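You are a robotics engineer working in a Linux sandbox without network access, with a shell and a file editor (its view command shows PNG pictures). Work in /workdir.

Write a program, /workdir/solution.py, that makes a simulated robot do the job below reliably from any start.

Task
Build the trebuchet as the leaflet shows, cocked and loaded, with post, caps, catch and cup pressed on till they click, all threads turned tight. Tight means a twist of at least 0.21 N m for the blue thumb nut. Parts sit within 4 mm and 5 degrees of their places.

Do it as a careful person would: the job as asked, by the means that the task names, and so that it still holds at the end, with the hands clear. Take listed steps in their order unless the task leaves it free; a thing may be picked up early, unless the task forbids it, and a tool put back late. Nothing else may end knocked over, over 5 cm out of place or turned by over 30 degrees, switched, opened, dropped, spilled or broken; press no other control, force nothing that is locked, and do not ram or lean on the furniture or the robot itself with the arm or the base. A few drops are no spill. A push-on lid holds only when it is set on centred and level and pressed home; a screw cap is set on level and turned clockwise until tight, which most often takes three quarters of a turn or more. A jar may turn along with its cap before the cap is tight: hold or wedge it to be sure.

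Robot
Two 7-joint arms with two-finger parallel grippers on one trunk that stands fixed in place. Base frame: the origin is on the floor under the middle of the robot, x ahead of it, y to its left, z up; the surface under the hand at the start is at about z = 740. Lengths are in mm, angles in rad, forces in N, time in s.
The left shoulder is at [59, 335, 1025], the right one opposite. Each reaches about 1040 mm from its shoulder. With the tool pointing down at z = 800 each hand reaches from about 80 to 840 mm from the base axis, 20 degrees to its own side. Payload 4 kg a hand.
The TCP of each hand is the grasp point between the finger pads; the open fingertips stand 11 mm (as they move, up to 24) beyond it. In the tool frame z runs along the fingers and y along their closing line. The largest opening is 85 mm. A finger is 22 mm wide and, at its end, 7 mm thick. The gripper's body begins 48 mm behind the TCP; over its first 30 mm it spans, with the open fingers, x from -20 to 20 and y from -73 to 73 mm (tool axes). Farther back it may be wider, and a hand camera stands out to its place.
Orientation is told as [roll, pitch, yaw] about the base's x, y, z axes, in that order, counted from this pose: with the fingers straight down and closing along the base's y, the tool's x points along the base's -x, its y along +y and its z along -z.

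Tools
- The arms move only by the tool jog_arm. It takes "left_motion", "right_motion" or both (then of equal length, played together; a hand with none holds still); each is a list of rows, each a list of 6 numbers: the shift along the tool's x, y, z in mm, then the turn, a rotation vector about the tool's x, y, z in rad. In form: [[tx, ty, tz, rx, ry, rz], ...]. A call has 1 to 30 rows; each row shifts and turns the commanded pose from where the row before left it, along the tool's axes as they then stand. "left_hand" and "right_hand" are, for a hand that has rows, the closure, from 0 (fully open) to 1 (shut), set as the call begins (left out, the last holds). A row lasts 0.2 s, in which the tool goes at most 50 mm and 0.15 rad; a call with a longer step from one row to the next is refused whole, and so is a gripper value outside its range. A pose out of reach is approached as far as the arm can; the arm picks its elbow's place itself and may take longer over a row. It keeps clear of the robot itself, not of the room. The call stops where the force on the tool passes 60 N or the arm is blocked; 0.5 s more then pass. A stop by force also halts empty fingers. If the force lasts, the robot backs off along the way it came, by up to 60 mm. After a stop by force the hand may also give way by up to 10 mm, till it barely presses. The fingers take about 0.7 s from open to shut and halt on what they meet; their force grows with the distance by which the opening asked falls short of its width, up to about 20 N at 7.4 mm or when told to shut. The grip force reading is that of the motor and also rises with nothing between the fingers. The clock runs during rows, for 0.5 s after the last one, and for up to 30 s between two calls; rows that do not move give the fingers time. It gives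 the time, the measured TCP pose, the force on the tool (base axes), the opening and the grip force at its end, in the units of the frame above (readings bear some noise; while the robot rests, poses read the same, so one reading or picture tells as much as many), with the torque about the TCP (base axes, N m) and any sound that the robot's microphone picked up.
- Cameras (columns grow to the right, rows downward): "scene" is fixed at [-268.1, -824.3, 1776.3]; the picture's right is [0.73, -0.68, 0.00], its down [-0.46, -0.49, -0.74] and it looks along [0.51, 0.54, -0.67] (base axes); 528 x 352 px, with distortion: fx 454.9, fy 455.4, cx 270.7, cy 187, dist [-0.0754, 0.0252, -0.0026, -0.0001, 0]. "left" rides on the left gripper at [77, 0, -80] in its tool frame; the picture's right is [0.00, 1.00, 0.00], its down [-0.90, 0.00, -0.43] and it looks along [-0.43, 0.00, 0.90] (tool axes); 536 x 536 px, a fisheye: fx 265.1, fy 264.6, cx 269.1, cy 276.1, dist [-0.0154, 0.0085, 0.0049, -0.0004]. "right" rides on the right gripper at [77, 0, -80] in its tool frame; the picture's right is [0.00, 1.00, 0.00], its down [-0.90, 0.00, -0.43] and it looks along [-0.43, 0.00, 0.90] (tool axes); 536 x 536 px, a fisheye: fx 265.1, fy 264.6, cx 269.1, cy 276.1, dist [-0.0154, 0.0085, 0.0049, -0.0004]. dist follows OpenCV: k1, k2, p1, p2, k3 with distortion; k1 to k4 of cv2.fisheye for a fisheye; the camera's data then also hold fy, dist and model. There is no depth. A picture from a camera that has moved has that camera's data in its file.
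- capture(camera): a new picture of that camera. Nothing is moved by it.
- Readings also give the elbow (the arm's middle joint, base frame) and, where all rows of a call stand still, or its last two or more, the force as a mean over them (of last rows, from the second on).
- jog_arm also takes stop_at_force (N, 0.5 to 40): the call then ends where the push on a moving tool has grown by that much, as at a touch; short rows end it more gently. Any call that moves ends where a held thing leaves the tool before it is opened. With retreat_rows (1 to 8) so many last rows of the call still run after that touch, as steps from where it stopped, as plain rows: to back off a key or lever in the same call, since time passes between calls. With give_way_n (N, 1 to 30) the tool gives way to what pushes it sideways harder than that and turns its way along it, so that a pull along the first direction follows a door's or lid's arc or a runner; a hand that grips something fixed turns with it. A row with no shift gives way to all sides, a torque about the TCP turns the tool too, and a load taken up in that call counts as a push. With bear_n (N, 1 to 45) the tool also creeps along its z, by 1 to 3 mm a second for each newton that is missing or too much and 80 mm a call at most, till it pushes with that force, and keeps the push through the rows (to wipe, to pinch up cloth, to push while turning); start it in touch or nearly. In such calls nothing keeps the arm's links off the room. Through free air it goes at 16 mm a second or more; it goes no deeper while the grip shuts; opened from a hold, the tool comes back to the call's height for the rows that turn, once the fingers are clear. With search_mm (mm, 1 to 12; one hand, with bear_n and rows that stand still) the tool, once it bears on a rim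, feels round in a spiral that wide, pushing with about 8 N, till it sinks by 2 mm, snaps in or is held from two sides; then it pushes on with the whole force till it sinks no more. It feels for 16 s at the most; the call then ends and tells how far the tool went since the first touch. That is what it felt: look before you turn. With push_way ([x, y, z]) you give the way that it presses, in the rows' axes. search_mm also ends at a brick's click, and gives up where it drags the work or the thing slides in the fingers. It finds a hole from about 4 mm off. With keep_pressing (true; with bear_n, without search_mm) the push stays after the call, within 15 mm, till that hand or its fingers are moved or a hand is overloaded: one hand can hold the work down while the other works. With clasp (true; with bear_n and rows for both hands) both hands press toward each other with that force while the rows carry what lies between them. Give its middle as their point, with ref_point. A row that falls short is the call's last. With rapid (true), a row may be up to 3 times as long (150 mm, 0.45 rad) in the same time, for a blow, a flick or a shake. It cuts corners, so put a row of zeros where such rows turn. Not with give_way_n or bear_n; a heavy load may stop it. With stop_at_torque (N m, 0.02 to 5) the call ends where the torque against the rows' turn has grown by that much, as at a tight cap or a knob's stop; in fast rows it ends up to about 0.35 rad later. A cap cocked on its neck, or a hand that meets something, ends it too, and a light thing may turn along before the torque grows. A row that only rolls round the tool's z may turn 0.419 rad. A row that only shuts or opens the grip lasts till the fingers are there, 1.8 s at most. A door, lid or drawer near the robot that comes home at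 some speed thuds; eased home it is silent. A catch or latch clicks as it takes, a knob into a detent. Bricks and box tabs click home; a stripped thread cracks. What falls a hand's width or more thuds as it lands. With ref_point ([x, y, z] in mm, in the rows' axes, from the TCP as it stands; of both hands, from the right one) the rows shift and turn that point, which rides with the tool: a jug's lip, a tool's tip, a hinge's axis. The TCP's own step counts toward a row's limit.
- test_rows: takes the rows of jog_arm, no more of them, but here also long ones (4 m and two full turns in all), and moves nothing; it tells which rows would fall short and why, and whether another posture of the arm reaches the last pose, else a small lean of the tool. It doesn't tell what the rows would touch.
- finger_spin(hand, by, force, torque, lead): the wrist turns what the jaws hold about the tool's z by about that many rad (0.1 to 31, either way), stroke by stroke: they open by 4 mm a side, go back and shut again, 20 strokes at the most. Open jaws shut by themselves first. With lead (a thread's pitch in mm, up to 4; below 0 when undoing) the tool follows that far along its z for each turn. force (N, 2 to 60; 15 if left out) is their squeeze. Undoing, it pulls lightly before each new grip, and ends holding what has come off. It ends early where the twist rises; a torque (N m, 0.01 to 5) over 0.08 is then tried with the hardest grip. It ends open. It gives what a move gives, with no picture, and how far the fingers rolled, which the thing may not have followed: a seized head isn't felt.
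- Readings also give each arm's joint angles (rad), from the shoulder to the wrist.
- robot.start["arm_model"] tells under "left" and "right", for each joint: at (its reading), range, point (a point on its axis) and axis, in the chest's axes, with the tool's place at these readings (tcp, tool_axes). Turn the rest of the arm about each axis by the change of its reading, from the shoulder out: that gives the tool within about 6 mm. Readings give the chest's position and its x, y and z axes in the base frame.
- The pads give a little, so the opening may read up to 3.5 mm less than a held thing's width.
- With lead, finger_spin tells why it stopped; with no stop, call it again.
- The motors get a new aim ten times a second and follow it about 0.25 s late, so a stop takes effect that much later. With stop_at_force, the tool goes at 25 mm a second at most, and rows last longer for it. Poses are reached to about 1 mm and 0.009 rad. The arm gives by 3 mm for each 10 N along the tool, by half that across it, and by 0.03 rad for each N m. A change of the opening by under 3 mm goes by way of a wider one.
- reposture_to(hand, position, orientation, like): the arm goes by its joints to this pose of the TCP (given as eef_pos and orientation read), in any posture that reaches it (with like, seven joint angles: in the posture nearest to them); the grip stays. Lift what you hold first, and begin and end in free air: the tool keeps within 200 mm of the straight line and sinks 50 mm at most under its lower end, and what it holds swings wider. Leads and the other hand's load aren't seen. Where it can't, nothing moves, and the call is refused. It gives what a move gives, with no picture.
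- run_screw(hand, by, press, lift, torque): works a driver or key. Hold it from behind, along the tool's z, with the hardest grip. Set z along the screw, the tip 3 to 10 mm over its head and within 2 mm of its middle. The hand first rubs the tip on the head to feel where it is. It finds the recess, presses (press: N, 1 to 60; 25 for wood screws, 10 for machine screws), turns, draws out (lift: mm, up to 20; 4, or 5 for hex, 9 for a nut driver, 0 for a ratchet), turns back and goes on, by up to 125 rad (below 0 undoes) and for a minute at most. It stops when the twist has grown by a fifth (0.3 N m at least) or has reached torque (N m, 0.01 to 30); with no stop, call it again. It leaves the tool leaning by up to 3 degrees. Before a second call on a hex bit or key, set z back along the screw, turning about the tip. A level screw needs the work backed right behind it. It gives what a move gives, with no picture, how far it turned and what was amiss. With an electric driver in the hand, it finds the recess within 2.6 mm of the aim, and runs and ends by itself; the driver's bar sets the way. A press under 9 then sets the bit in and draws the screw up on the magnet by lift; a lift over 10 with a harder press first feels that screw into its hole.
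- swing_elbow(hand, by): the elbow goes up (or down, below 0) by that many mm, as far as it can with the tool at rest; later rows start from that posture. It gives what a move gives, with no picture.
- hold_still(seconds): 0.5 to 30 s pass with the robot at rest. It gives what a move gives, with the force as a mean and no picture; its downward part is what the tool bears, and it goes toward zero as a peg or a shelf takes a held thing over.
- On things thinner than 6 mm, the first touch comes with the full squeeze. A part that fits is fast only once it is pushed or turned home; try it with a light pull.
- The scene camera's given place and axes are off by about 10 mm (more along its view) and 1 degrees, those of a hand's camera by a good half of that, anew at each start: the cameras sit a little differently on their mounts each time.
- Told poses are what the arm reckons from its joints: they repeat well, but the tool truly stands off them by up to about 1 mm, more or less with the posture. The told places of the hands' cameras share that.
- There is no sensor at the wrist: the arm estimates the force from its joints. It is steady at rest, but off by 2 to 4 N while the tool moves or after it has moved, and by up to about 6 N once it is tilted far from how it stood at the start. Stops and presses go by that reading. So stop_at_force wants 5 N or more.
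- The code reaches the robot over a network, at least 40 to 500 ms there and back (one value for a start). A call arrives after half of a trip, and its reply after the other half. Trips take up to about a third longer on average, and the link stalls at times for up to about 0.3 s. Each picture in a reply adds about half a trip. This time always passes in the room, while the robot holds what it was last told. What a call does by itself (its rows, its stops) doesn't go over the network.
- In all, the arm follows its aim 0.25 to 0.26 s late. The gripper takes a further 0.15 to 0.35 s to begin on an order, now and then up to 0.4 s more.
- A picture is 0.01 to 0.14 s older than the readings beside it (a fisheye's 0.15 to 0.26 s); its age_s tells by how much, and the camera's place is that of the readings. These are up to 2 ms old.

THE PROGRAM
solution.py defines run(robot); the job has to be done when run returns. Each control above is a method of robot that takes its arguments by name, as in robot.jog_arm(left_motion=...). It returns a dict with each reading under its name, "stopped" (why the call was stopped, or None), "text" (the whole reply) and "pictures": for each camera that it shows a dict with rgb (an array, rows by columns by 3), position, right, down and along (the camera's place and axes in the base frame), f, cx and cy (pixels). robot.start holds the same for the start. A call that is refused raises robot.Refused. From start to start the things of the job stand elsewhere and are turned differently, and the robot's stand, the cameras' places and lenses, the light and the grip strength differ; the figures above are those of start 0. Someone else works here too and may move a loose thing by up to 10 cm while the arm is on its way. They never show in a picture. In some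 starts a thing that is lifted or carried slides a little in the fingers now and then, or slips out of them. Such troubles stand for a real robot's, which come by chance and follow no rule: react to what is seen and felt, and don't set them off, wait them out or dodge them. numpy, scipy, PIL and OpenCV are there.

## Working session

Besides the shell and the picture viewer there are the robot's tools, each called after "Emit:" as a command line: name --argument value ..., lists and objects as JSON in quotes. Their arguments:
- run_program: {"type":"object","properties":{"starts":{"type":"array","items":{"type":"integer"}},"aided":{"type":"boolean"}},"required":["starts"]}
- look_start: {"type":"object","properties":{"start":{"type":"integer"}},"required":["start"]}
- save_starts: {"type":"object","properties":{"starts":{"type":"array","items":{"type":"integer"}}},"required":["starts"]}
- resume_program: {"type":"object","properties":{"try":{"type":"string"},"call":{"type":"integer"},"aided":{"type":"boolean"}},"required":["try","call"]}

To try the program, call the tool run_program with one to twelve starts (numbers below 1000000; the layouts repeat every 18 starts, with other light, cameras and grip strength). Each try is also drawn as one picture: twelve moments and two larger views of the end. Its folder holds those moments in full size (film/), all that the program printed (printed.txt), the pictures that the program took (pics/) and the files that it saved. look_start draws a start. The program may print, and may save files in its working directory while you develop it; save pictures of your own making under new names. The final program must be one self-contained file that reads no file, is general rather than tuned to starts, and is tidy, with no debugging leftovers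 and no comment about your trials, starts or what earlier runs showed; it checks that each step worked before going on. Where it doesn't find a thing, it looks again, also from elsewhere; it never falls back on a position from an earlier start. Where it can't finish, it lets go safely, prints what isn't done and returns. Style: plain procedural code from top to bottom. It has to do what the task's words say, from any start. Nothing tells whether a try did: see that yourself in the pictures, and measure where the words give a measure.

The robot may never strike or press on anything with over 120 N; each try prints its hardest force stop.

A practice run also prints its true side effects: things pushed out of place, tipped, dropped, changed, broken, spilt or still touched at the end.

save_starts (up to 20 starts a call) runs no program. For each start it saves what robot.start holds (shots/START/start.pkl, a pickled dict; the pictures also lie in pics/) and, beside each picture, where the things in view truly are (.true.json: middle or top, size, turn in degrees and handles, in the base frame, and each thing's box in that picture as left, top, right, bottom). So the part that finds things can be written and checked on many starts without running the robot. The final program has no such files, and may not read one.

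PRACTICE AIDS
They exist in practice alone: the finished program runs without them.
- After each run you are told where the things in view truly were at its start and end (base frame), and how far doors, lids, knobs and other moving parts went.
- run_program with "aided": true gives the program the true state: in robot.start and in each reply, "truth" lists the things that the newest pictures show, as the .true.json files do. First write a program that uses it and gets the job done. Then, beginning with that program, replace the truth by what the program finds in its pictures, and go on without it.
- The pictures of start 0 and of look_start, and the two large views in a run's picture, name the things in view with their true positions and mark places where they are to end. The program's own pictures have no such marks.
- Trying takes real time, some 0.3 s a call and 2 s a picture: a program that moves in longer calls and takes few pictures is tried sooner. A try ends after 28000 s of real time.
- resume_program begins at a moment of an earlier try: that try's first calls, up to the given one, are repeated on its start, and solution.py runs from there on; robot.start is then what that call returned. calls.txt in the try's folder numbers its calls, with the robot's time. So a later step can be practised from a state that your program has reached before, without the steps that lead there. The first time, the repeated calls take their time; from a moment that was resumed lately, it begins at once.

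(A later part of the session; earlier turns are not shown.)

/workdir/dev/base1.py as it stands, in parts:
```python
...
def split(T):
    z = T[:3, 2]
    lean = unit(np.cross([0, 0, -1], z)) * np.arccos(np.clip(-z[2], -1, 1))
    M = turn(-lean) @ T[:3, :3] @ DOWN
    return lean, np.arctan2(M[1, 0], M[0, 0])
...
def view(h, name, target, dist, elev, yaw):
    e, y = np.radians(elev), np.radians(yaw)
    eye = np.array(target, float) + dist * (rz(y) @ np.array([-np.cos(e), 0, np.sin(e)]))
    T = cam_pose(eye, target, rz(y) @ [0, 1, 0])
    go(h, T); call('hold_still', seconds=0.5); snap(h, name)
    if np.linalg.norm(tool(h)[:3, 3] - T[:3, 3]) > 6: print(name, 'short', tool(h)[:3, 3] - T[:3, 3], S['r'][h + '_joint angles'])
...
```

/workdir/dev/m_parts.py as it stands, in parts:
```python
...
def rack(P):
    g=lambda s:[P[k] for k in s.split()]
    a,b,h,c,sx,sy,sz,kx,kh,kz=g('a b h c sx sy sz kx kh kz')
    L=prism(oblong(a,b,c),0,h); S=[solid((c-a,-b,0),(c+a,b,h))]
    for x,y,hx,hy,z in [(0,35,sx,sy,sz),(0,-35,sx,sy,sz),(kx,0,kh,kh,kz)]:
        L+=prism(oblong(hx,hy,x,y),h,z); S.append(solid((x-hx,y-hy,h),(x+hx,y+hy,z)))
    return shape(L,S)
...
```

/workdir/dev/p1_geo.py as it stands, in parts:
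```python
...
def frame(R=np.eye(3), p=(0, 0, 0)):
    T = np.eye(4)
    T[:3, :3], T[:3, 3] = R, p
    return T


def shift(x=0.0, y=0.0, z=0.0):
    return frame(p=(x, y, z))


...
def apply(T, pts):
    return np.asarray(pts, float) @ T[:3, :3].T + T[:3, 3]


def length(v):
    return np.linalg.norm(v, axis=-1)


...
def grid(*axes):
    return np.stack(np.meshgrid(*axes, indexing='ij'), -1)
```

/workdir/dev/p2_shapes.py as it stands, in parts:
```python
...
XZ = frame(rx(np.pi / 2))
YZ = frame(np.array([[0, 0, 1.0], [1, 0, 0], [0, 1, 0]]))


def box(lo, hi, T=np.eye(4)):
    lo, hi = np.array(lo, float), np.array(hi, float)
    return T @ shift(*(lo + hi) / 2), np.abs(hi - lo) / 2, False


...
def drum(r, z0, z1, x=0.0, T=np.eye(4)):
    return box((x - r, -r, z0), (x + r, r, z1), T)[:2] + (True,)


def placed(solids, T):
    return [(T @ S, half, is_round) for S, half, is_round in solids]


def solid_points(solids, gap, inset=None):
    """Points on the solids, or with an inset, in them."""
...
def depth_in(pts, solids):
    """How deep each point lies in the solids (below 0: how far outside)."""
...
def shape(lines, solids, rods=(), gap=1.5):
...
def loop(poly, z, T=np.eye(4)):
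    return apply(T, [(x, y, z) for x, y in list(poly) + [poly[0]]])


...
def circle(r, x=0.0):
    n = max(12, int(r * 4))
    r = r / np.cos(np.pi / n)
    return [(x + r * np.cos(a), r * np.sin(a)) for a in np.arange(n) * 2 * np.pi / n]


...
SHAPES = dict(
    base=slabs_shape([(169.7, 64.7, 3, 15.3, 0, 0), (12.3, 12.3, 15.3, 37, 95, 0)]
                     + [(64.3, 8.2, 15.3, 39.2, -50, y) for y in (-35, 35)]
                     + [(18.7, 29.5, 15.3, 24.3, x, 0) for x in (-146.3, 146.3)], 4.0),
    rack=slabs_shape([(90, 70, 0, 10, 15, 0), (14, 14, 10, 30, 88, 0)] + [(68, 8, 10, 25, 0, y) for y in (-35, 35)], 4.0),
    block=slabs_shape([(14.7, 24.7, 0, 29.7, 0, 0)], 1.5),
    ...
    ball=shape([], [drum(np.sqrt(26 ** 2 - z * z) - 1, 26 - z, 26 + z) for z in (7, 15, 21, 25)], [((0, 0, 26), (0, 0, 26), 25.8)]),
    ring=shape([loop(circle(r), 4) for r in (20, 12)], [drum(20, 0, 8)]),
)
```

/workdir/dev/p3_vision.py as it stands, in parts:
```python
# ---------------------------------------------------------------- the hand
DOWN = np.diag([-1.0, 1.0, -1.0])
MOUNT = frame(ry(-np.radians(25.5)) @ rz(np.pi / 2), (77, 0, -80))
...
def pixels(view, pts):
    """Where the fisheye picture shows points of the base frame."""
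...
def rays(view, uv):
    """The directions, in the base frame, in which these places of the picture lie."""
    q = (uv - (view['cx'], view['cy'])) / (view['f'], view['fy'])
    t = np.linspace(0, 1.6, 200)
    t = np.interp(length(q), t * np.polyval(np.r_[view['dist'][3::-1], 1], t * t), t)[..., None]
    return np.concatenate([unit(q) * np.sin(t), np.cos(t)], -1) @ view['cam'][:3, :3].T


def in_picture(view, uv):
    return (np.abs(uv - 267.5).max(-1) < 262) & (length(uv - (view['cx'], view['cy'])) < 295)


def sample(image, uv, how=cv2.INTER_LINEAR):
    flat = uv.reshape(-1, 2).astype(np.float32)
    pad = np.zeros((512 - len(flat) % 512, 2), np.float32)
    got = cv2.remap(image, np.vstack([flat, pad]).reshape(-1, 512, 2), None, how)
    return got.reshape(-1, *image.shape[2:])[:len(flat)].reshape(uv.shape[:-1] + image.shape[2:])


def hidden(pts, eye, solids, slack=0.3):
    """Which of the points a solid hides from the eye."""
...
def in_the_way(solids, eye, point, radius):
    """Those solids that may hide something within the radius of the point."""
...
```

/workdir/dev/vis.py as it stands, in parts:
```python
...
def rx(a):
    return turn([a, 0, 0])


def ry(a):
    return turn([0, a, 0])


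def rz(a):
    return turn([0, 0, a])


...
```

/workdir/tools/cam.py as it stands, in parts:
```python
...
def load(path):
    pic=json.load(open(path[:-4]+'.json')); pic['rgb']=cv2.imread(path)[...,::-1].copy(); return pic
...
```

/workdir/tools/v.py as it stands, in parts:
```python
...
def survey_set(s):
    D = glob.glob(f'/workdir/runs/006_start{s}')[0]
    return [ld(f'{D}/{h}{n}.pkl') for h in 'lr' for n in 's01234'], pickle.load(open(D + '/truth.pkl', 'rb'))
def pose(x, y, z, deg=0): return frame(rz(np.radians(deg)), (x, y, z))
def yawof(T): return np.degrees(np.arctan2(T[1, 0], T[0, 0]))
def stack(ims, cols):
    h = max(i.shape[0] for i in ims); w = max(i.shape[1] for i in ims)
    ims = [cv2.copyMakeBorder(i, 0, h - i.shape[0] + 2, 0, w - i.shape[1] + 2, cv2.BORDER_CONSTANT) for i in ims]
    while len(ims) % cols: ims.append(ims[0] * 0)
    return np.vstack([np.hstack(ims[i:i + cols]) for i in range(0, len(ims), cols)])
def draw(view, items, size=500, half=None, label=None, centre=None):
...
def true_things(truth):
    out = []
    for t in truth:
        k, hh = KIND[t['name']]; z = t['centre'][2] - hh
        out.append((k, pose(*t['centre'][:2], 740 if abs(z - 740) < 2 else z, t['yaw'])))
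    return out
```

View /workdir/tmp/a.png

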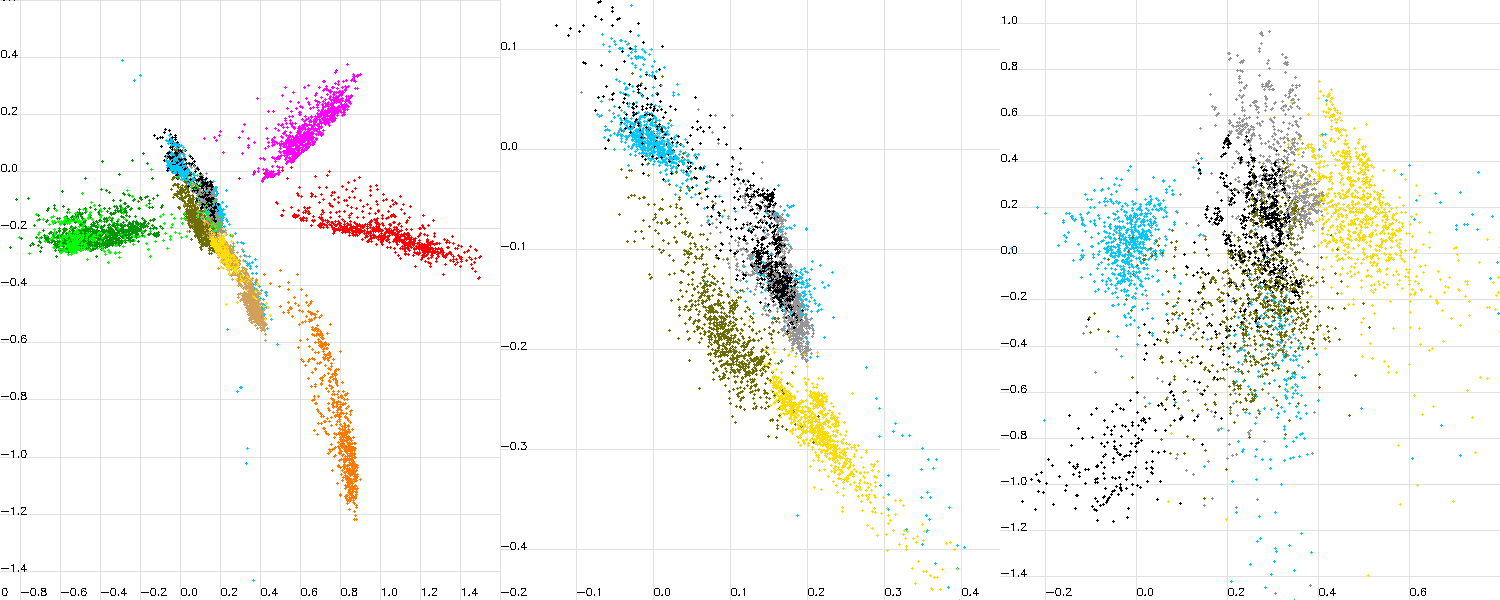

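```bash
cd /workdir; cat > dev/p4_find.py <<'E'
# ---------------------------------------------------------------- finding things
# Samples of each colour as log(red / green), log(blue / green) and log(brightness), all relative to the table's.
COLOURS = dict(
    table=[(0, 0, 0.2), (0, 0.02, -0.25)],
    grey=[(0.15, -0.12, -0.3), (0.15, -0.12, 0.2), (0.17, -0.15, 0.7)],
    dark=[(-0.02, 0.05, -0.95), (0.13, -0.1, -0.9), (0.15, -0.12, -1.5)],
    sage=[(0.07, -0.18, -0.5), (0.09, -0.19, 0)],
    cream=[(0.22, -0.29, -0.1), (0.2, -0.26, 0.5)],
    wood=[(0.36, -0.47, 0.3), (0.42, -0.52, -0.3), (0.5, -0.6, 0.1)],
    teal=[(-0.55, -0.23, -0.6), (-0.55, -0.23, 0), (-0.22, -0.2, 0.2)],
    purple=[(0.42, 0, 0.3), (0.55, 0.1, -0.5), (0.8, 0.25, -0.3)],
    red=[(0.7, -0.18, 0.1), (1.2, -0.27, -0.4)],
    orange=[(0.75, -0.65, 0.2), (0.83, -1.0, -0.2)],
    yellow=[(0.3, -0.75, 0.4), (0.35, -1.2, 0)],
    blue=[(-0.1, 0.2, 0.3), (-0.22, 0.32, -0.2), (-0.25, 0.4, -0.7)],
)
NAMES = list(COLOURS)


def tones(rgb, table):
    log = np.log((rgb + 6) / (table + 6)).astype(np.float32)
    return np.stack([log[..., 0] - log[..., 1], log[..., 2] - log[..., 1], log.mean(-1)], -1)


def classify(tone):
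    """The number of the nearest colour."""
    scale = np.array([1, 1, 0.22], np.float32)
    samples = np.array([s for name in NAMES for s in COLOURS[name]], np.float32) * scale
    number = np.array([i for i, name in enumerate(NAMES) for _ in COLOURS[name]], np.uint8)
    return number[((samples ** 2).sum(1) - 2 * (tone * scale) @ samples.T).argmin(-1)]


def table_colour(views):
    """The table's colour in one camera's pictures: the bluest part of the work area and what is like it."""
    pts = grid(np.arange(300, 850, 10.0), np.arange(-500, 500, 10.0), [TABLE]).reshape(-1, 3)
    rgb = np.vstack([sample(v['soft'], uv[in_picture(v, uv)]) for v in views for uv in [pixels(v, pts)]])
    tone = tones(rgb, np.zeros(3))
    blueness = tone[:, 1] - 0.3 * np.abs(tone[:, 0] + tone[:, 1])
    table = np.median(rgb[blueness > np.percentile(blueness, 85)], 0)
    for _ in range(2):
        table = np.median(rgb[classify(tones(rgb, table)) == 0], 0)
    return table


def labels(view):
    """The picture as colour numbers counted from 1, with 0 where the hand or the lens's rim hides the scene."""
    if 'labels' not in view:
        uv = grid(np.arange(134) * 4 + 1.5, np.arange(134) * 4 + 1.5)[..., ::-1].reshape(-1, 2)
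        eye = view['cam'][:3, 3]
        blind = ~in_picture(view, uv) | hidden(eye + 400 * rays(view, uv), eye, view['fingers'], -2)
        clear = np.kron(~blind.reshape(134, 134), np.ones((4, 4), np.uint8))
        view['labels'] = (classify(tones(view['soft'], view['table'])) + 1) * clear
    return view['labels']


E
cat >> tools/v.py <<'E'
PAL = np.array([(40,0,60),(200,150,110),(170,170,170),(30,30,30),(60,130,100),(200,240,255),(70,130,190),(0,220,0),(255,0,200),(0,0,255),(0,130,255),(0,255,255),(255,0,0)], np.uint8)
def cal_set(s):
    V, truth = survey_set(s); cal = pickle.load(open('/workdir/dev/cal6.pkl', 'rb'))
    for h in ('left', 'right'):
        W = [v for v in V if v['hand'] == h]
        for v in W: v['cam'] = v['tool'] @ cal[s][0][h]
        t = table_colour(W)
        for v in W: v['table'] = t
    return V, truth, cal[s][1]
E
sed -i 's/^DOWN = np.diag/TABLE = 740.0\nDOWN = np.diag/' dev/p3_vision.py
cat > tmp/t.py <<'E'
exec(open('/workdir/tools/v.py').read())
ims = []
for s, ii in ((18, (4, 10)), (24, (4, 8)), (32, (2, 10))):
    V, truth, B = cal_set(s); print(V[0]['table'], V[6]['table'], table_colour(V[:1]), table_colour(V[6:7]))
    for i in ii:
        t = time.time(); L = labels(V[i]); print(time.time() - t)
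        ims += [cv2.resize(V[i]['rgb'][::-1, ::-1, ::-1].copy(), (400, 400), interpolation=cv2.INTER_AREA), cv2.resize(PAL[L][::-1, ::-1].copy(), (400, 400), interpolation=cv2.INTER_AREA)]
cv2.imwrite('tmp/a.png', stack(ims, 4))
E
python3 tmp/t.py
```

```text
[ 83.3   96.75 108.62] [ 71.28  88.59 102.9 ] [ 79.6   93.18 105.4 ] [63.77 80.14 93.45]
0.15900254249572754
0.09260392189025879
[ 95.26 119.71 144.77] [ 93.14 113.37 134.02] [ 95.9  121.22 146.78] [ 89.43 110.   130.78]
0.07425260543823242
0.07572627067565918
[105.66 128.08 148.16] [100.48 119.57 135.77] [120.6  145.82 167.18] [ 91.1  108.75 124.25]
0.0727994441986084
0.07418131828308105
```

View /workdir/tmp/a.png

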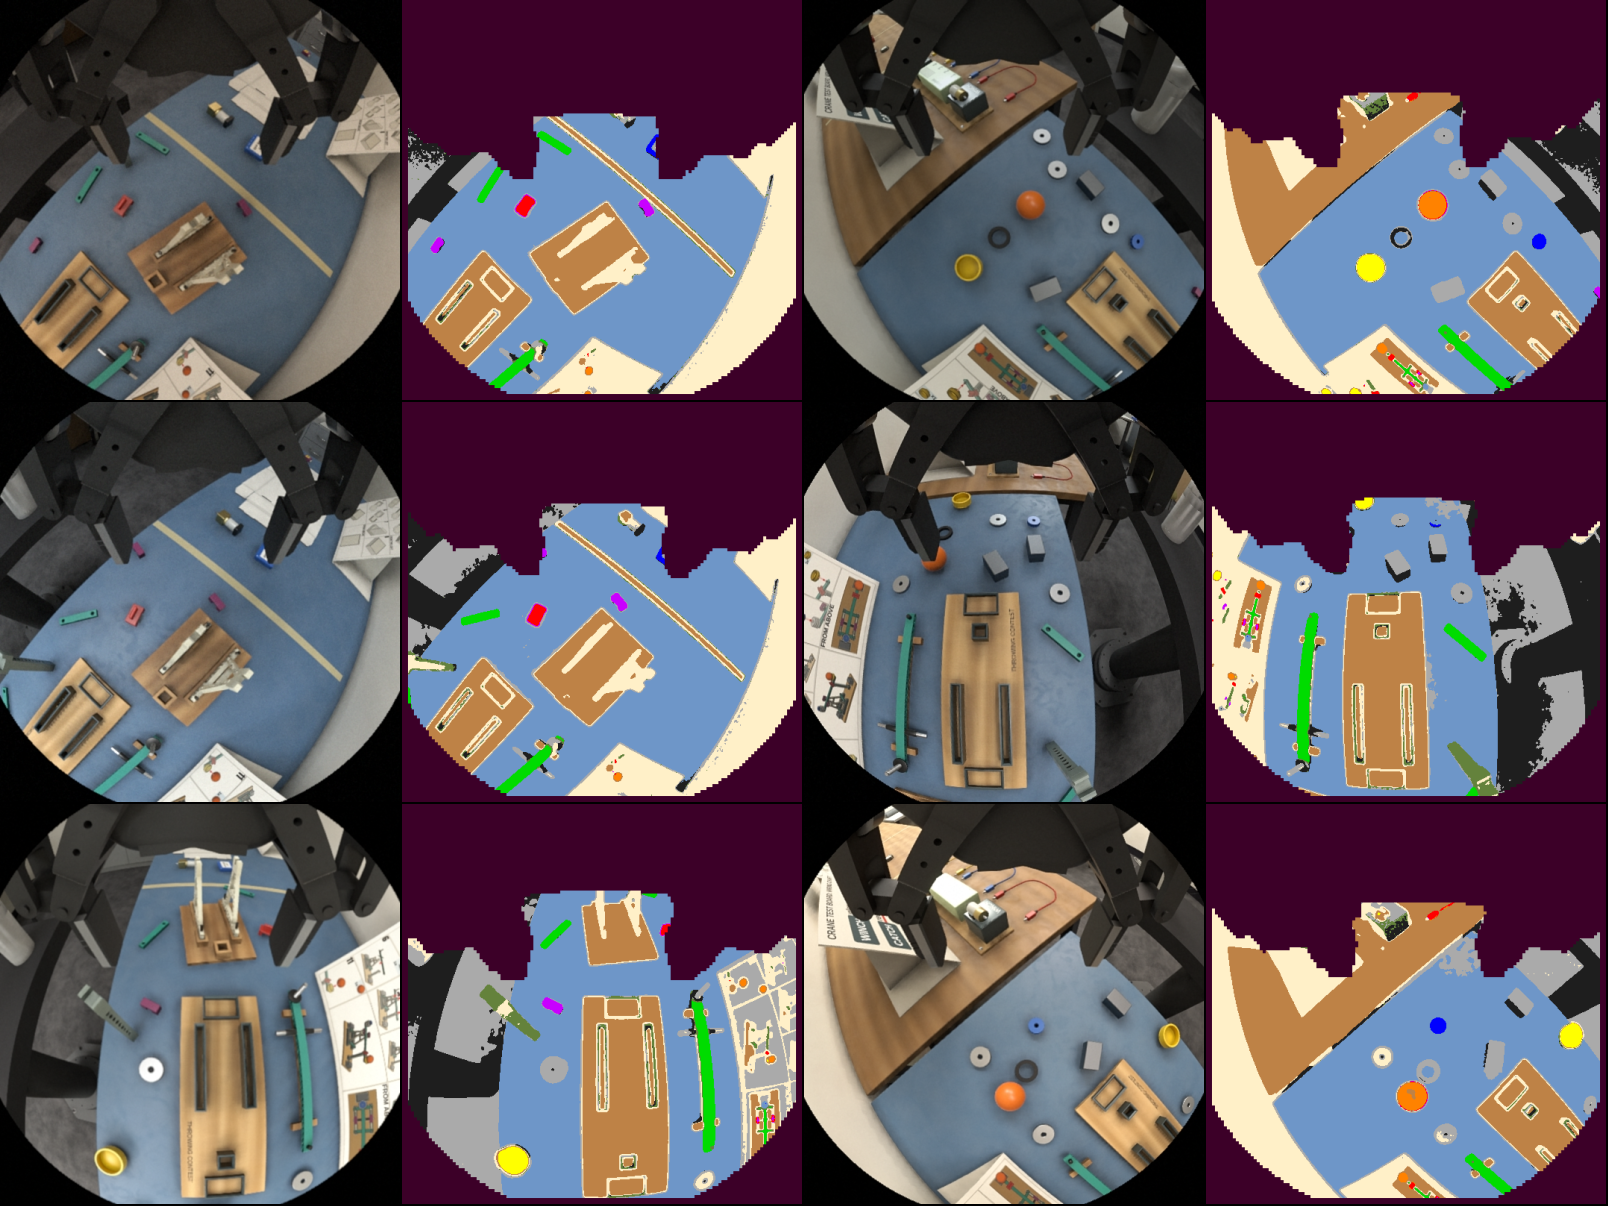

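```bash
cd /workdir; cat > tmp/t.py <<'E'
exec(open('/workdir/tools/v.py').read())
from scipy.optimize import minimize
ims = []
for s in (18, 23, 24, 29, 32, 33):
    V, truth, B = cal_set(s)
    maps = []
    for v in V:
        L = labels(v); m = np.where(L == 0, 0, np.where(L == 1, -1.0, np.where((L == 5 + 0) | (L == 2), 0.3, 0.3))).astype(np.float32); maps.append(cv2.GaussianBlur(m, (0, 0), 1))
    def form(p): 
        w, l, a = p; S = frame(ry(-np.radians(a)))
        return shape([loop([(0, -w / 2), (l, -w / 2), (l, w / 2), (0, w / 2)], 0, S)], [box((0, -w / 2, -1), (l, w / 2, 0), S)], gap=6)
    best = []
    for dx in (190, 205, 220):
      for dy in (-30, 0, 30):
        for a in (50, 60):
            T, q = fit(V, form((410, 297, a)), pose(B[0, 3] + dx, B[1, 3] + dy, 740), [20, 20, 3, .01, .1, .1], [], (24, 16, 10, 6, 3, 2), axes=pose(B[0, 3] + dx, B[1, 3] + dy, 740))
            best.append((q, a, T))
    q, a, T = max(best, key=lambda b: b[0]); P = [410, 297, a]
    for it in range(2):
        for i, vals in ((0, np.arange(380, 450, 6)), (1, np.arange(260, 345, 6))):
            r = []
            for x in vals:
                Q = list(P); Q[i] = x; T2, q = fit(V, form(Q), T, [20, 20, 3, .01, .1, .1], [], (5, 3, 2), axes=T); r.append((q, Q, T2))
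            q, P, T = max(r, key=lambda b: b[0])
    print(s, round(q, 2), P, T[:3, 3] - B[:3, 3], round(yawof(T), 1), round(yawof(B), 1), 'slope', round(P[2] + np.degrees(np.arcsin(T[2, 0])), 1))
    ims.append(draw(V[0 if s % 2 else 7], [(form(P), T, [])], half=268))
cv2.imwrite('tmp/a.png', stack(ims, 3))
E
time python3 tmp/t.py
```

```text
18 0.82 [np.int64(416), np.int64(272), 50] [202.57 -17.02   4.73] 1.8 -89.4 slope 62.0
23 0.8 [np.int64(422), np.int64(302), 60] [230.81  -0.3    4.48] -1.2 -91.5 slope 60.0
24 0.62 [np.int64(422), np.int64(344), 50] [234.93   4.68   6.21] 1.8 -88.4 slope 61.1
29 0.86 [np.int64(422), np.int64(344), 50] [228.94  14.     2.07] 1.0 -89.9 slope 61.0
32 0.93 [np.int64(422), np.int64(302), 60] [216.71  22.48   3.81] 1.1 -89.5 slope 60.5
33 0.96 [np.int64(422), np.int64(326), 50] [220.31  24.73   3.69] -0.0 -89.3 slope 60.8
real	0m31.264s
user	0m54.977s
sys	0m0.535s
```

View /workdir/tmp/a.png

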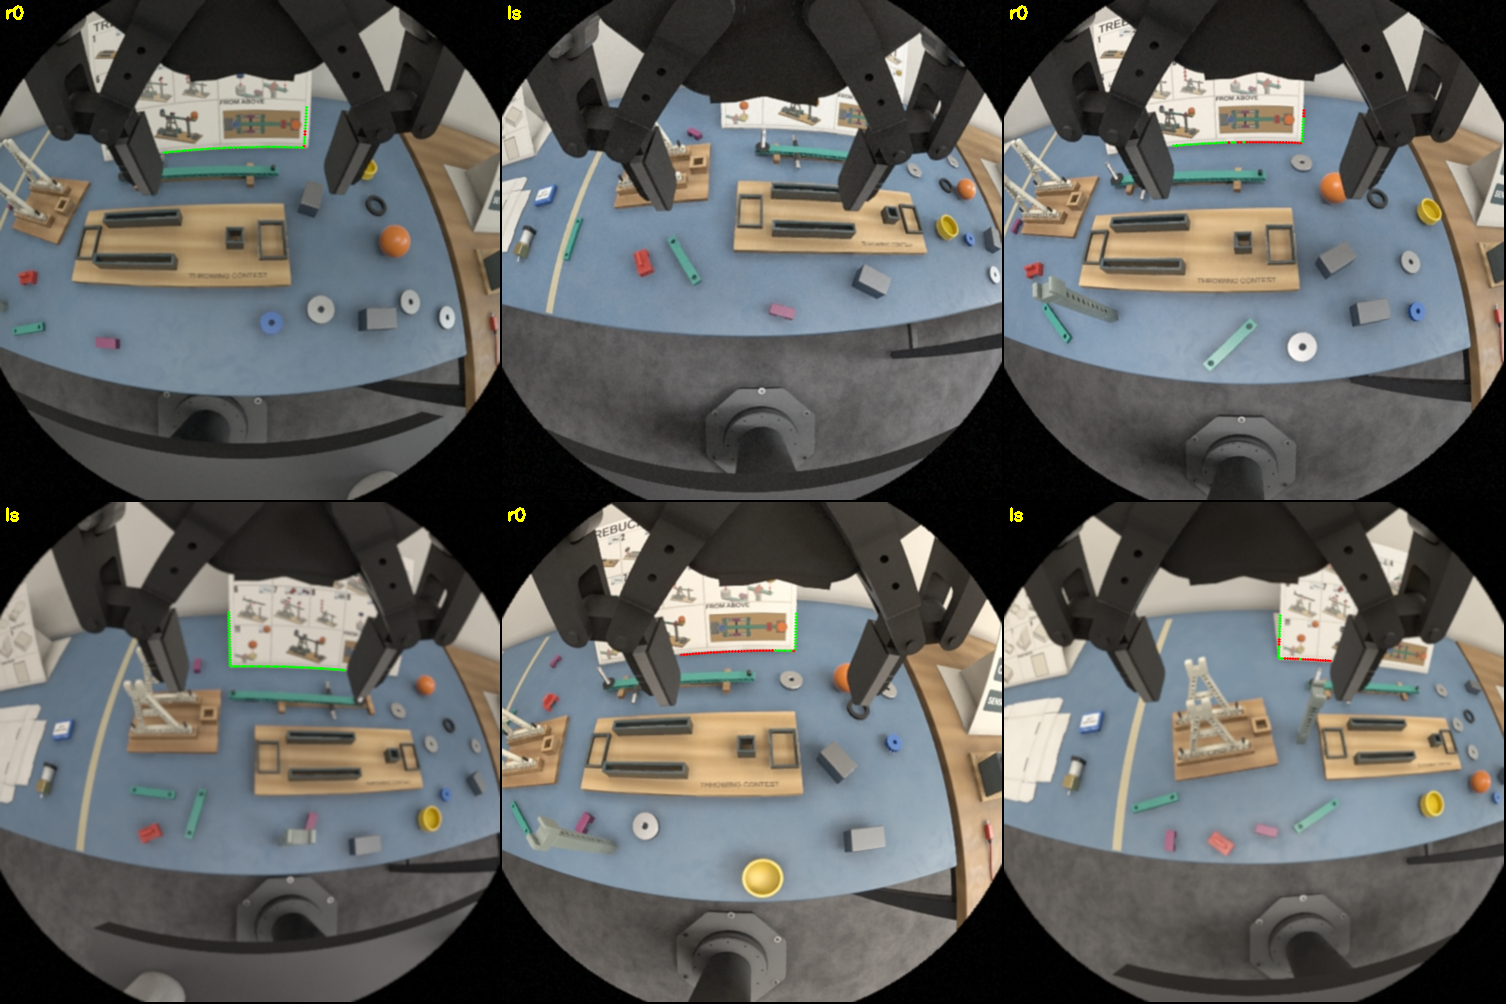

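```bash
cd /workdir; python3 - <<'E'
s = open('dev/p2_shapes.py').read()
s = s.replace("""    ring=shape([loop(circle(r), 4) for r in (20, 12)], [drum(20, 0, 8)]),
)
""", """    ring=shape([loop(circle(r), 4) for r in (20, 12)], [drum(20, 0, 8)]),
    leaflet=shape([apply(SLOPE, [(150, -210, 0), (0, -210, 0), (0, 210, 0), (150, 210, 0)])],
                  [box((0, -210, -8), (330, 210, 0), SLOPE)], gap=6.0),
)


def symmetries(kind, *turns):
    \"\"\"All the ways of turning a thing about its middle that these turns give, each leaving it as it was.\"\"\"
    group = [np.eye(3)]
    for R in group:
        group += [R @ S for S in turns if all(np.abs(R @ S - Q).max() > 0.01 for Q in group)]
    middle = np.array([0, 0, SHAPES[kind]['middle'][2]])
    return np.array([frame(R, middle - R @ middle) for R in group])


HALF, ROUND, FLIP = rz(np.pi), rz(np.pi / 12), rx(np.pi)
ALIKE = {kind: symmetries(kind, *turns) for kind, turns in dict(
    base=[], rack=[], leaflet=[], arm=[], tower=[HALF], post=[HALF], catch=[HALF], cap=[HALF], tie=[HALF, FLIP],
    block=[HALF, ry(np.pi / 2)], disc=[ROUND, FLIP], nut=[ROUND, FLIP], ring=[ROUND], cup=[ROUND], ball=[ROUND]).items()}

""")
s = s.replace("YZ = frame(np.array([[0, 0, 1.0], [1, 0, 0], [0, 1, 0]]))\n", "YZ = frame(np.array([[0, 0, 1.0], [1, 0, 0], [0, 1, 0]]))\nSLOPE = frame(ry(-1.055), (0, 0, 4))\n")
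open('dev/p2_shapes.py', 'w').write(s)
s = open('dev/p4_find.py').read()
s = s.replace("""        view['labels'] = (classify(tones(view['soft'], view['table'])) + 1) * clear
""", """        some, table = view['soft'][2::4, 2::4][clear[2::4, 2::4] > 0], view['table']
        blue = some[classify(tones(some, table)) == 0]
        if len(blue) > 600:
            table = np.median(blue, 0)
        view['labels'] = (classify(tones(view['soft'], table)) + 1) * clear
""")
s += '''# For each kind: its colours, and the turns that take it from upright to the other ways in which it can lie.
ON_SIDE, ON_END = rx(np.pi / 2), ry(np.pi / 2)
LOOKS = dict(
    base=('wood', []), rack=('wood', []), leaflet=('cream grey', []), ring=('dark grey', []), ball=('orange', []),
    arm=('teal', [FLIP]), tower=('cream', [ON_SIDE]), post=('sage', [ON_END, ON_SIDE]), tie=('teal', [ON_SIDE]),
    catch=('red', [ON_END, ON_SIDE, FLIP]), cap=('purple', [ON_SIDE, ON_END, FLIP]), block=('grey dark', [ON_SIDE]),
    disc=('grey cream', [ON_SIDE]), nut=('blue', [ON_SIDE]), cup=('yellow', [FLIP, ON_SIDE]))
LAYERS = np.array([3, 7, 12, 17, 23, 30, 38, 47, 60, 80, 100, 120, 140, 153])
CELL = 3.0


def middle(thing):
    return apply(thing['T'], SHAPES[thing['kind']]['middle'])


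def solids_of(things):
    return [solid for t in things for solid in placed(SHAPES[t['kind']]['solids'], t['T'])]


def others_than(job, thing):
    return [t for t in job['things'] if t is not thing and t['T'] is not None]


def ground(things, xy):
    """The height of what a loose thing would lie on at these places: the table, or the plate of the base or rack."""
    z = np.full(xy.shape[:-1], TABLE)
    for t in things:
        if t['kind'] in ('base', 'rack'):
            S, half, _ = solids_of([t])[0]
            z[np.all(np.abs((xy - S[:2, 3]) @ S[:2, :2]) < half[:2], -1)] = S[2, 3] + half[2]
    return z


def lying(kind, R):
    """The pose of a thing so turned, with its lowest point at height 0 and its middle over the origin."""
    form = SHAPES[kind]
    return frame(R, np.r_[-(R @ form['middle'])[:2], -(form['skin'] @ R[2]).min() if kind != 'base' else 0])


def turn_between(kind, A, B):
    """The least angle between two poses of a thing, given its symmetries."""
    trace = np.einsum('ij,sji->s', A[:3, :3].T @ B[:3, :3], ALIKE[kind][:, :3, :3]).max()
    return np.arccos(np.clip((trace - 1) / 2, -1, 1))


def evidence(view, kind, things):
    """Two pictures: where the view shows the kind's colours, and where known things leave it clear at all."""
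    seen = (labels(view) > 0).astype(np.uint8)
    for t in things:
        for solid in solids_of([t])[t['kind'] in ('base', 'rack'):]:
            pts = solid_points([solid], max(8, solid[1].max() / 4))
            ahead = (pts - view['cam'][:3, 3]) @ view['cam'][:3, 2] > 20
            if ahead.any():
                cv2.fillConvexPoly(seen, cv2.convexHull(pixels(view, pts[ahead]).round().astype(np.int32)), 0)
    wanted = np.isin(labels(view), [NAMES.index(name) + 1 for name in LOOKS[kind][0].split()])
    return np.dstack([wanted * seen, seen]).astype(np.float32)


def share(views, proofs, pts, prior=0.2):
    """The share of the views, the nearer counting more, that show the wanted colour at each point."""
    total = np.zeros(pts.shape[:-1] + (2,)) + (0.05 * prior, 0.05)
    for view, proof in zip(views, proofs):
        total += sample(proof, pixels(view, pts)) * (9e4 / ((pts - view['cam'][:3, 3]) ** 2).sum(-1))[..., None]
    return total[..., 0] / total[..., 1]


def template(kind, T):
    """Points of the search layers in a thing at T and just round it, as (x, y, layer), and the weight of each."""
    form, rng = SHAPES[kind], np.random.default_rng(0)
    skin = apply(T, form['skin'])
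    gap = max(1.5, form['radius'] / 45)
    layers = np.flatnonzero((LAYERS < skin[:, 2].max()) & (LAYERS > skin[:, 2].min()))
    cells = grid(*[np.arange(skin[:, i].min() - 12, skin[:, i].max() + 12, gap) for i in (0, 1)], layers).reshape(-1, 3)
    depth = depth_in(np.c_[cells[:, :2], LAYERS[cells[:, 2].astype(int)]], placed(form['solids'], T))
    inside = rng.permutation(cells[depth > 1.2])[:90]
    around = rng.permutation(cells[(depth < -3) & (depth > -7 - gap)])[:70]
    return np.vstack([inside, around]), np.r_[np.full(len(inside), 1 / len(inside)), np.full(len(around), -0.6 / len(around))]


def guesses(kind, views, proofs, things, rests, centre, reach):
    """Poses round the centre at which the kind's colours fill its shape and end there, the likeliest first."""
    radius = SHAPES[kind]['radius']
    cell = CELL if radius < 100 else 1.5 * CELL
    rim = int((radius + 20) / cell)
    half = (np.array(reach) / cell).astype(int)
    xy = centre[:2] + cell * grid(*[np.arange(-n - rim, n + rim + 1) for n in half])
    floor, shares, found = ground(things, xy), {}, []
    for rest in rests:
        cells, weights = template(kind, rest)
        for k in set(cells[:, 2].astype(int)) - set(shares):
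            shares[k] = share(views, proofs, np.dstack([xy, floor + LAYERS[k]])).astype(np.float32)
        tried = []
        for yaw in np.linspace(0, 2 * np.pi, 24 * int(np.ceil(radius / 40)), endpoint=False):
            T = frame(rz(yaw)) @ rest
            if any(turn_between(kind, T, U) < 0.01 for U in tried):
                continue
            tried.append(T)
            score = np.zeros(2 * half + 1, np.float32)
            for (i, j), k, w in zip((cells[:, :2] @ rz(yaw)[:2, :2].T / cell + rim).round().astype(int), cells[:, 2], weights):
                score += np.float32(w) * shares[int(k)][i:i + score.shape[0], j:j + score.shape[1]]
            for _ in range(4):
                i, j = np.unravel_index(score.argmax(), score.shape)
                found.append((score[i, j], shift(*xy[i + rim, j + rim], floor[i + rim, j + rim]) @ T))
                score[max(0, i - 6):i + 7, max(0, j - 6):j + 7] = -1
    found.sort(key=lambda f: -f[0])
    kept, centre = [], SHAPES[kind]['middle']
    for score, T in found:
        if score > max(0.12, 0.45 * found[0][0]) and len(kept) < 10 and not any(
                length(apply(T, centre) - apply(U, centre)) < 0.4 * radius and turn_between(kind, T, U) < 0.6 for U in kept):
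            kept.append(T)
    return kept


def best_views(views, kind, T, blockers, count):
    """The views that show the most of a thing at T, the largest."""
    pts = apply(T, SHAPES[kind]['core'][:30])

    def worth(view):
        eye = view['cam'][:3, 3]
        near = in_the_way(blockers + view['fingers'], eye, pts.mean(0), SHAPES[kind]['radius'])
        return np.mean(in_picture(view, pixels(view, pts)) & ~hidden(pts, eye, near)) / length(pts.mean(0) - eye)

    ranked = sorted([(worth(view), i) for i, view in enumerate(views)], reverse=True)
    return [i for w, i in ranked[:count] if w > 0.4 * ranked[0][0]]


def find(job, thing, views, centre, reach, tumbled=False):
    """Seeks a thing within reach of the centre. Gives its best pose, or None, and how well that fits (0 to 1)."""
    kind, things = thing['kind'], others_than(job, thing)
    form, blockers = SHAPES[kind], solids_of(things)
    rests = [lying(kind, R) for R in [np.eye(3)] + LOOKS[kind][1] * tumbled]
    if kind == 'tower':
        rests += [lying(kind, rx(lean)) for lean in (0.07, 0.14)]
    if kind == 'arm':
        rests.append(shift(z=12.5) @ rests[0])
    proofs = [evidence(view, kind, things) for view in views]
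    best, quality = None, 0.0
    for T in guesses(kind, views, proofs, things, rests, centre, reach):
        use = best_views(views, kind, T, blockers, 5)
        if not use:
            continue
        free = len(use) > 1 and (tumbled or kind in ('tower', 'arm'))
        sigma = (5, 5, 2, 0.06, 0.06, 0.15) if free else (5, 5, 0.1, 0.002, 0.002, 0.15)
        T, support = fit([views[i] for i in use], form, T, sigma, blockers)
        fill = share([views[i] for i in use], [proofs[i] for i in use], apply(T, form['core'])).mean()
        if support * fill > quality:
            best, quality = T, support * fill
    return best, quality


'''
open('dev/p4_find.py', 'w').write(s)
E
cat > dev/t_find.py <<'E'
exec(open('/workdir/tools/v.py').read())
ims = []
for s in map(int, sys.argv[1:]):
    V, truth, B = cal_set(s); TT = true_things(truth); job = dict(things=[])
    t = time.time(); T, q = find(job, dict(kind='base', T=None), [V[0], V[6]], np.array([550, 0]), (200, 250)); print(s, 'base', round(q, 2), T[:3, 3] - B[:3, 3], round(yawof(T) - yawof(B), 1), round(time.time() - t, 1))
    job['things'].append(dict(kind='base', T=B))
    for kind in 'leaflet rack arm tower tower post ball cup catch cap cap tie tie nut block block disc disc disc ring'.split():
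        t = time.time(); th = dict(kind=kind, T=None); T, q = find(job, th, V, B[:2, 3], (330, 560)); th['T'] = T
        if T is None: print('   ', kind, 'NONE'); continue
        job['things'].append(th)
        tr = [U for k, U in TT if k == kind]; e = ''
        if tr: U = min(tr, key=lambda U: length(U[:3, 3] - T[:3, 3])); e = f"err {(middle(th) - middle(dict(kind=kind, T=U))).round(1)} {np.degrees(turn_between(kind, T, U)):.1f}"
        print(f'    {kind:8s} {q:.2f} {T[:3, 3].round(0)} {yawof(T):.0f} {e} t {time.time() - t:.1f}')
    for i in (2, 4, 10): ims.append(draw(V[i], [(SHAPES[t['kind']], t['T'], solids_of(others_than(job, t))) for t in job['things']], half=268))
cv2.imwrite('tmp/a.png', stack(ims, 3))
E
python3 dev/t_find.py 18 23
```

```text
18 base 0.19 [-13.1   -3.1   -0.05] 6.1 1.4
    leaflet  0.19 [ 850. -184.  740.] -135  t 4.1
    rack     0.16 [545. 294. 740.] -92  t 2.3
    arm      0.41 [606. -51. 747.] -90 err [ 3.3  1.7 -5.3] 0.9 t 3.4
    tower    0.42 [525. 295. 752.] -103 err [-1.3  5.2  2.2] 3.8 t 5.6
    tower    0.43 [593. 282. 755.] -103 err [-2.6  1.4  5.5] 0.5 t 4.9
    post     0.52 [336. 330. 740.] 158 err [-0.2  1.   0.3] 0.8 t 2.4
    ball     0.69 [ 465. -378.  739.] 8 err [-1.2 -0.7 -0.7] 1.4 t 1.0
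    cup      0.74 [ 624. -365.  740.] -0  t 0.8
    catch    0.69 [400. 261. 740.] 10 err [-0.4  1.   0.3] 0.2 t 0.9
    cap      0.75 [315.  55. 740.] 95 err [ 0.2  0.4 -0. ] 0.2 t 0.8
    cap      0.67 [577. 423. 740.] 162 err [-1.4  2.2 -0. ] 0.7 t 0.6
    tie      0.78 [307. 237. 740.] 106 err [-0.8  0.5  0.1] 0.1 t 0.9
    tie      0.62 [335. 401. 740.] 8 err [-1.7  1.9  0.2] 0.2 t 0.7
    nut      0.72 [ 356. -175.  740.] -0  t 0.4
    block    0.78 [ 546. -248.  740.] 70 err [-0.9 -0.6  0.4] 0.1 t 1.1
    block    0.73 [ 348. -327.  740.] 175 err [-1.   0.5 -0.1] 0.4 t 1.1
    disc     0.78 [ 369. -398.  740.] -0 err [-0.7  0.2  0. ] 7.2 t 0.5
    disc     0.77 [ 333. -478.  740.] -0 err [-0.3  0.3 -0. ] 6.9 t 0.4
    disc     0.77 [ 371. -244.  740.] -0 err [-0.7  0.1  0.1] 3.1 t 0.4
    ring     0.50 [ 545. -373.  740.] -0  t 0.6
23 base 0.26 [-4.08  0.06  0.05] 181.8 1.4
    leaflet  0.47 [ 823. -107.  740.] -1  t 3.8
    rack     0.26 [690. 223. 740.] -84  t 2.3
    arm      0.34 [ 740. -120.  746.] -92 err [ 4.  -7.8 -6.9] 3.0 t 4.1
    tower    0.49 [658. 220. 752.] -87 err [ 0.  -0.4  2.1] 0.4 t 5.4
    tower    0.39 [ 880. -315.  744.] -2 err [ 145.3 -553.3   -7.7] 86.0 t 5.9
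    post     0.39 [691. 248. 750.] 33 err [ 0.8 -0.3  0.7] 1.8 t 3.5
    ball     0.82 [ 676. -471.  739.] 8 err [ 0.  -0.7 -0.7] 4.4 t 1.3
    cup      0.82 [ 573. -349.  740.] -0  t 0.9
    catch    0.74 [512. 207. 740.] 115 err [ 0.7 -0.1  0.2] 0.1 t 1.4
    cap      0.74 [805. 160. 740.] 49 err [ 0.5 -0.3  0.1] 0.0 t 1.2
    cap      0.67 [441.  -4. 740.] 73 err [ 0.7 -1.2 -0. ] 0.3 t 1.0
    tie      0.86 [556. 375. 740.] -3 err [ 0.3 -0.6  0.3] 0.1 t 1.3
    tie      0.85 [519. 142. 740.] 35 err [ 0.1 -0.3  0.2] 0.1 t 0.9
    nut      0.74 [ 552. -425.  740.] -0  t 0.5
    block    0.75 [ 548. -513.  740.] 70 err [ 0.7 -0.6 -0.2] 0.6 t 1.6
    block    0.57 [ 477. -143.  740.] 150 err [ 0.9 -0.6  0.2] 1.5 t 1.6
    disc     0.80 [ 468. -489.  740.] -0 err [ 0.1  0.3 -0.3] 2.2 t 0.7
    disc     0.78 [ 727. -331.  740.] -0 err [-0.6  0.3 -0.2] 3.1 t 0.7
    disc     0.65 [ 787. -506.  740.] 0 err [ 0.2  0.  -0.1] 0.0 t 0.7
    ring     0.56 [ 695. -423.  740.] -0  t 0.6
```

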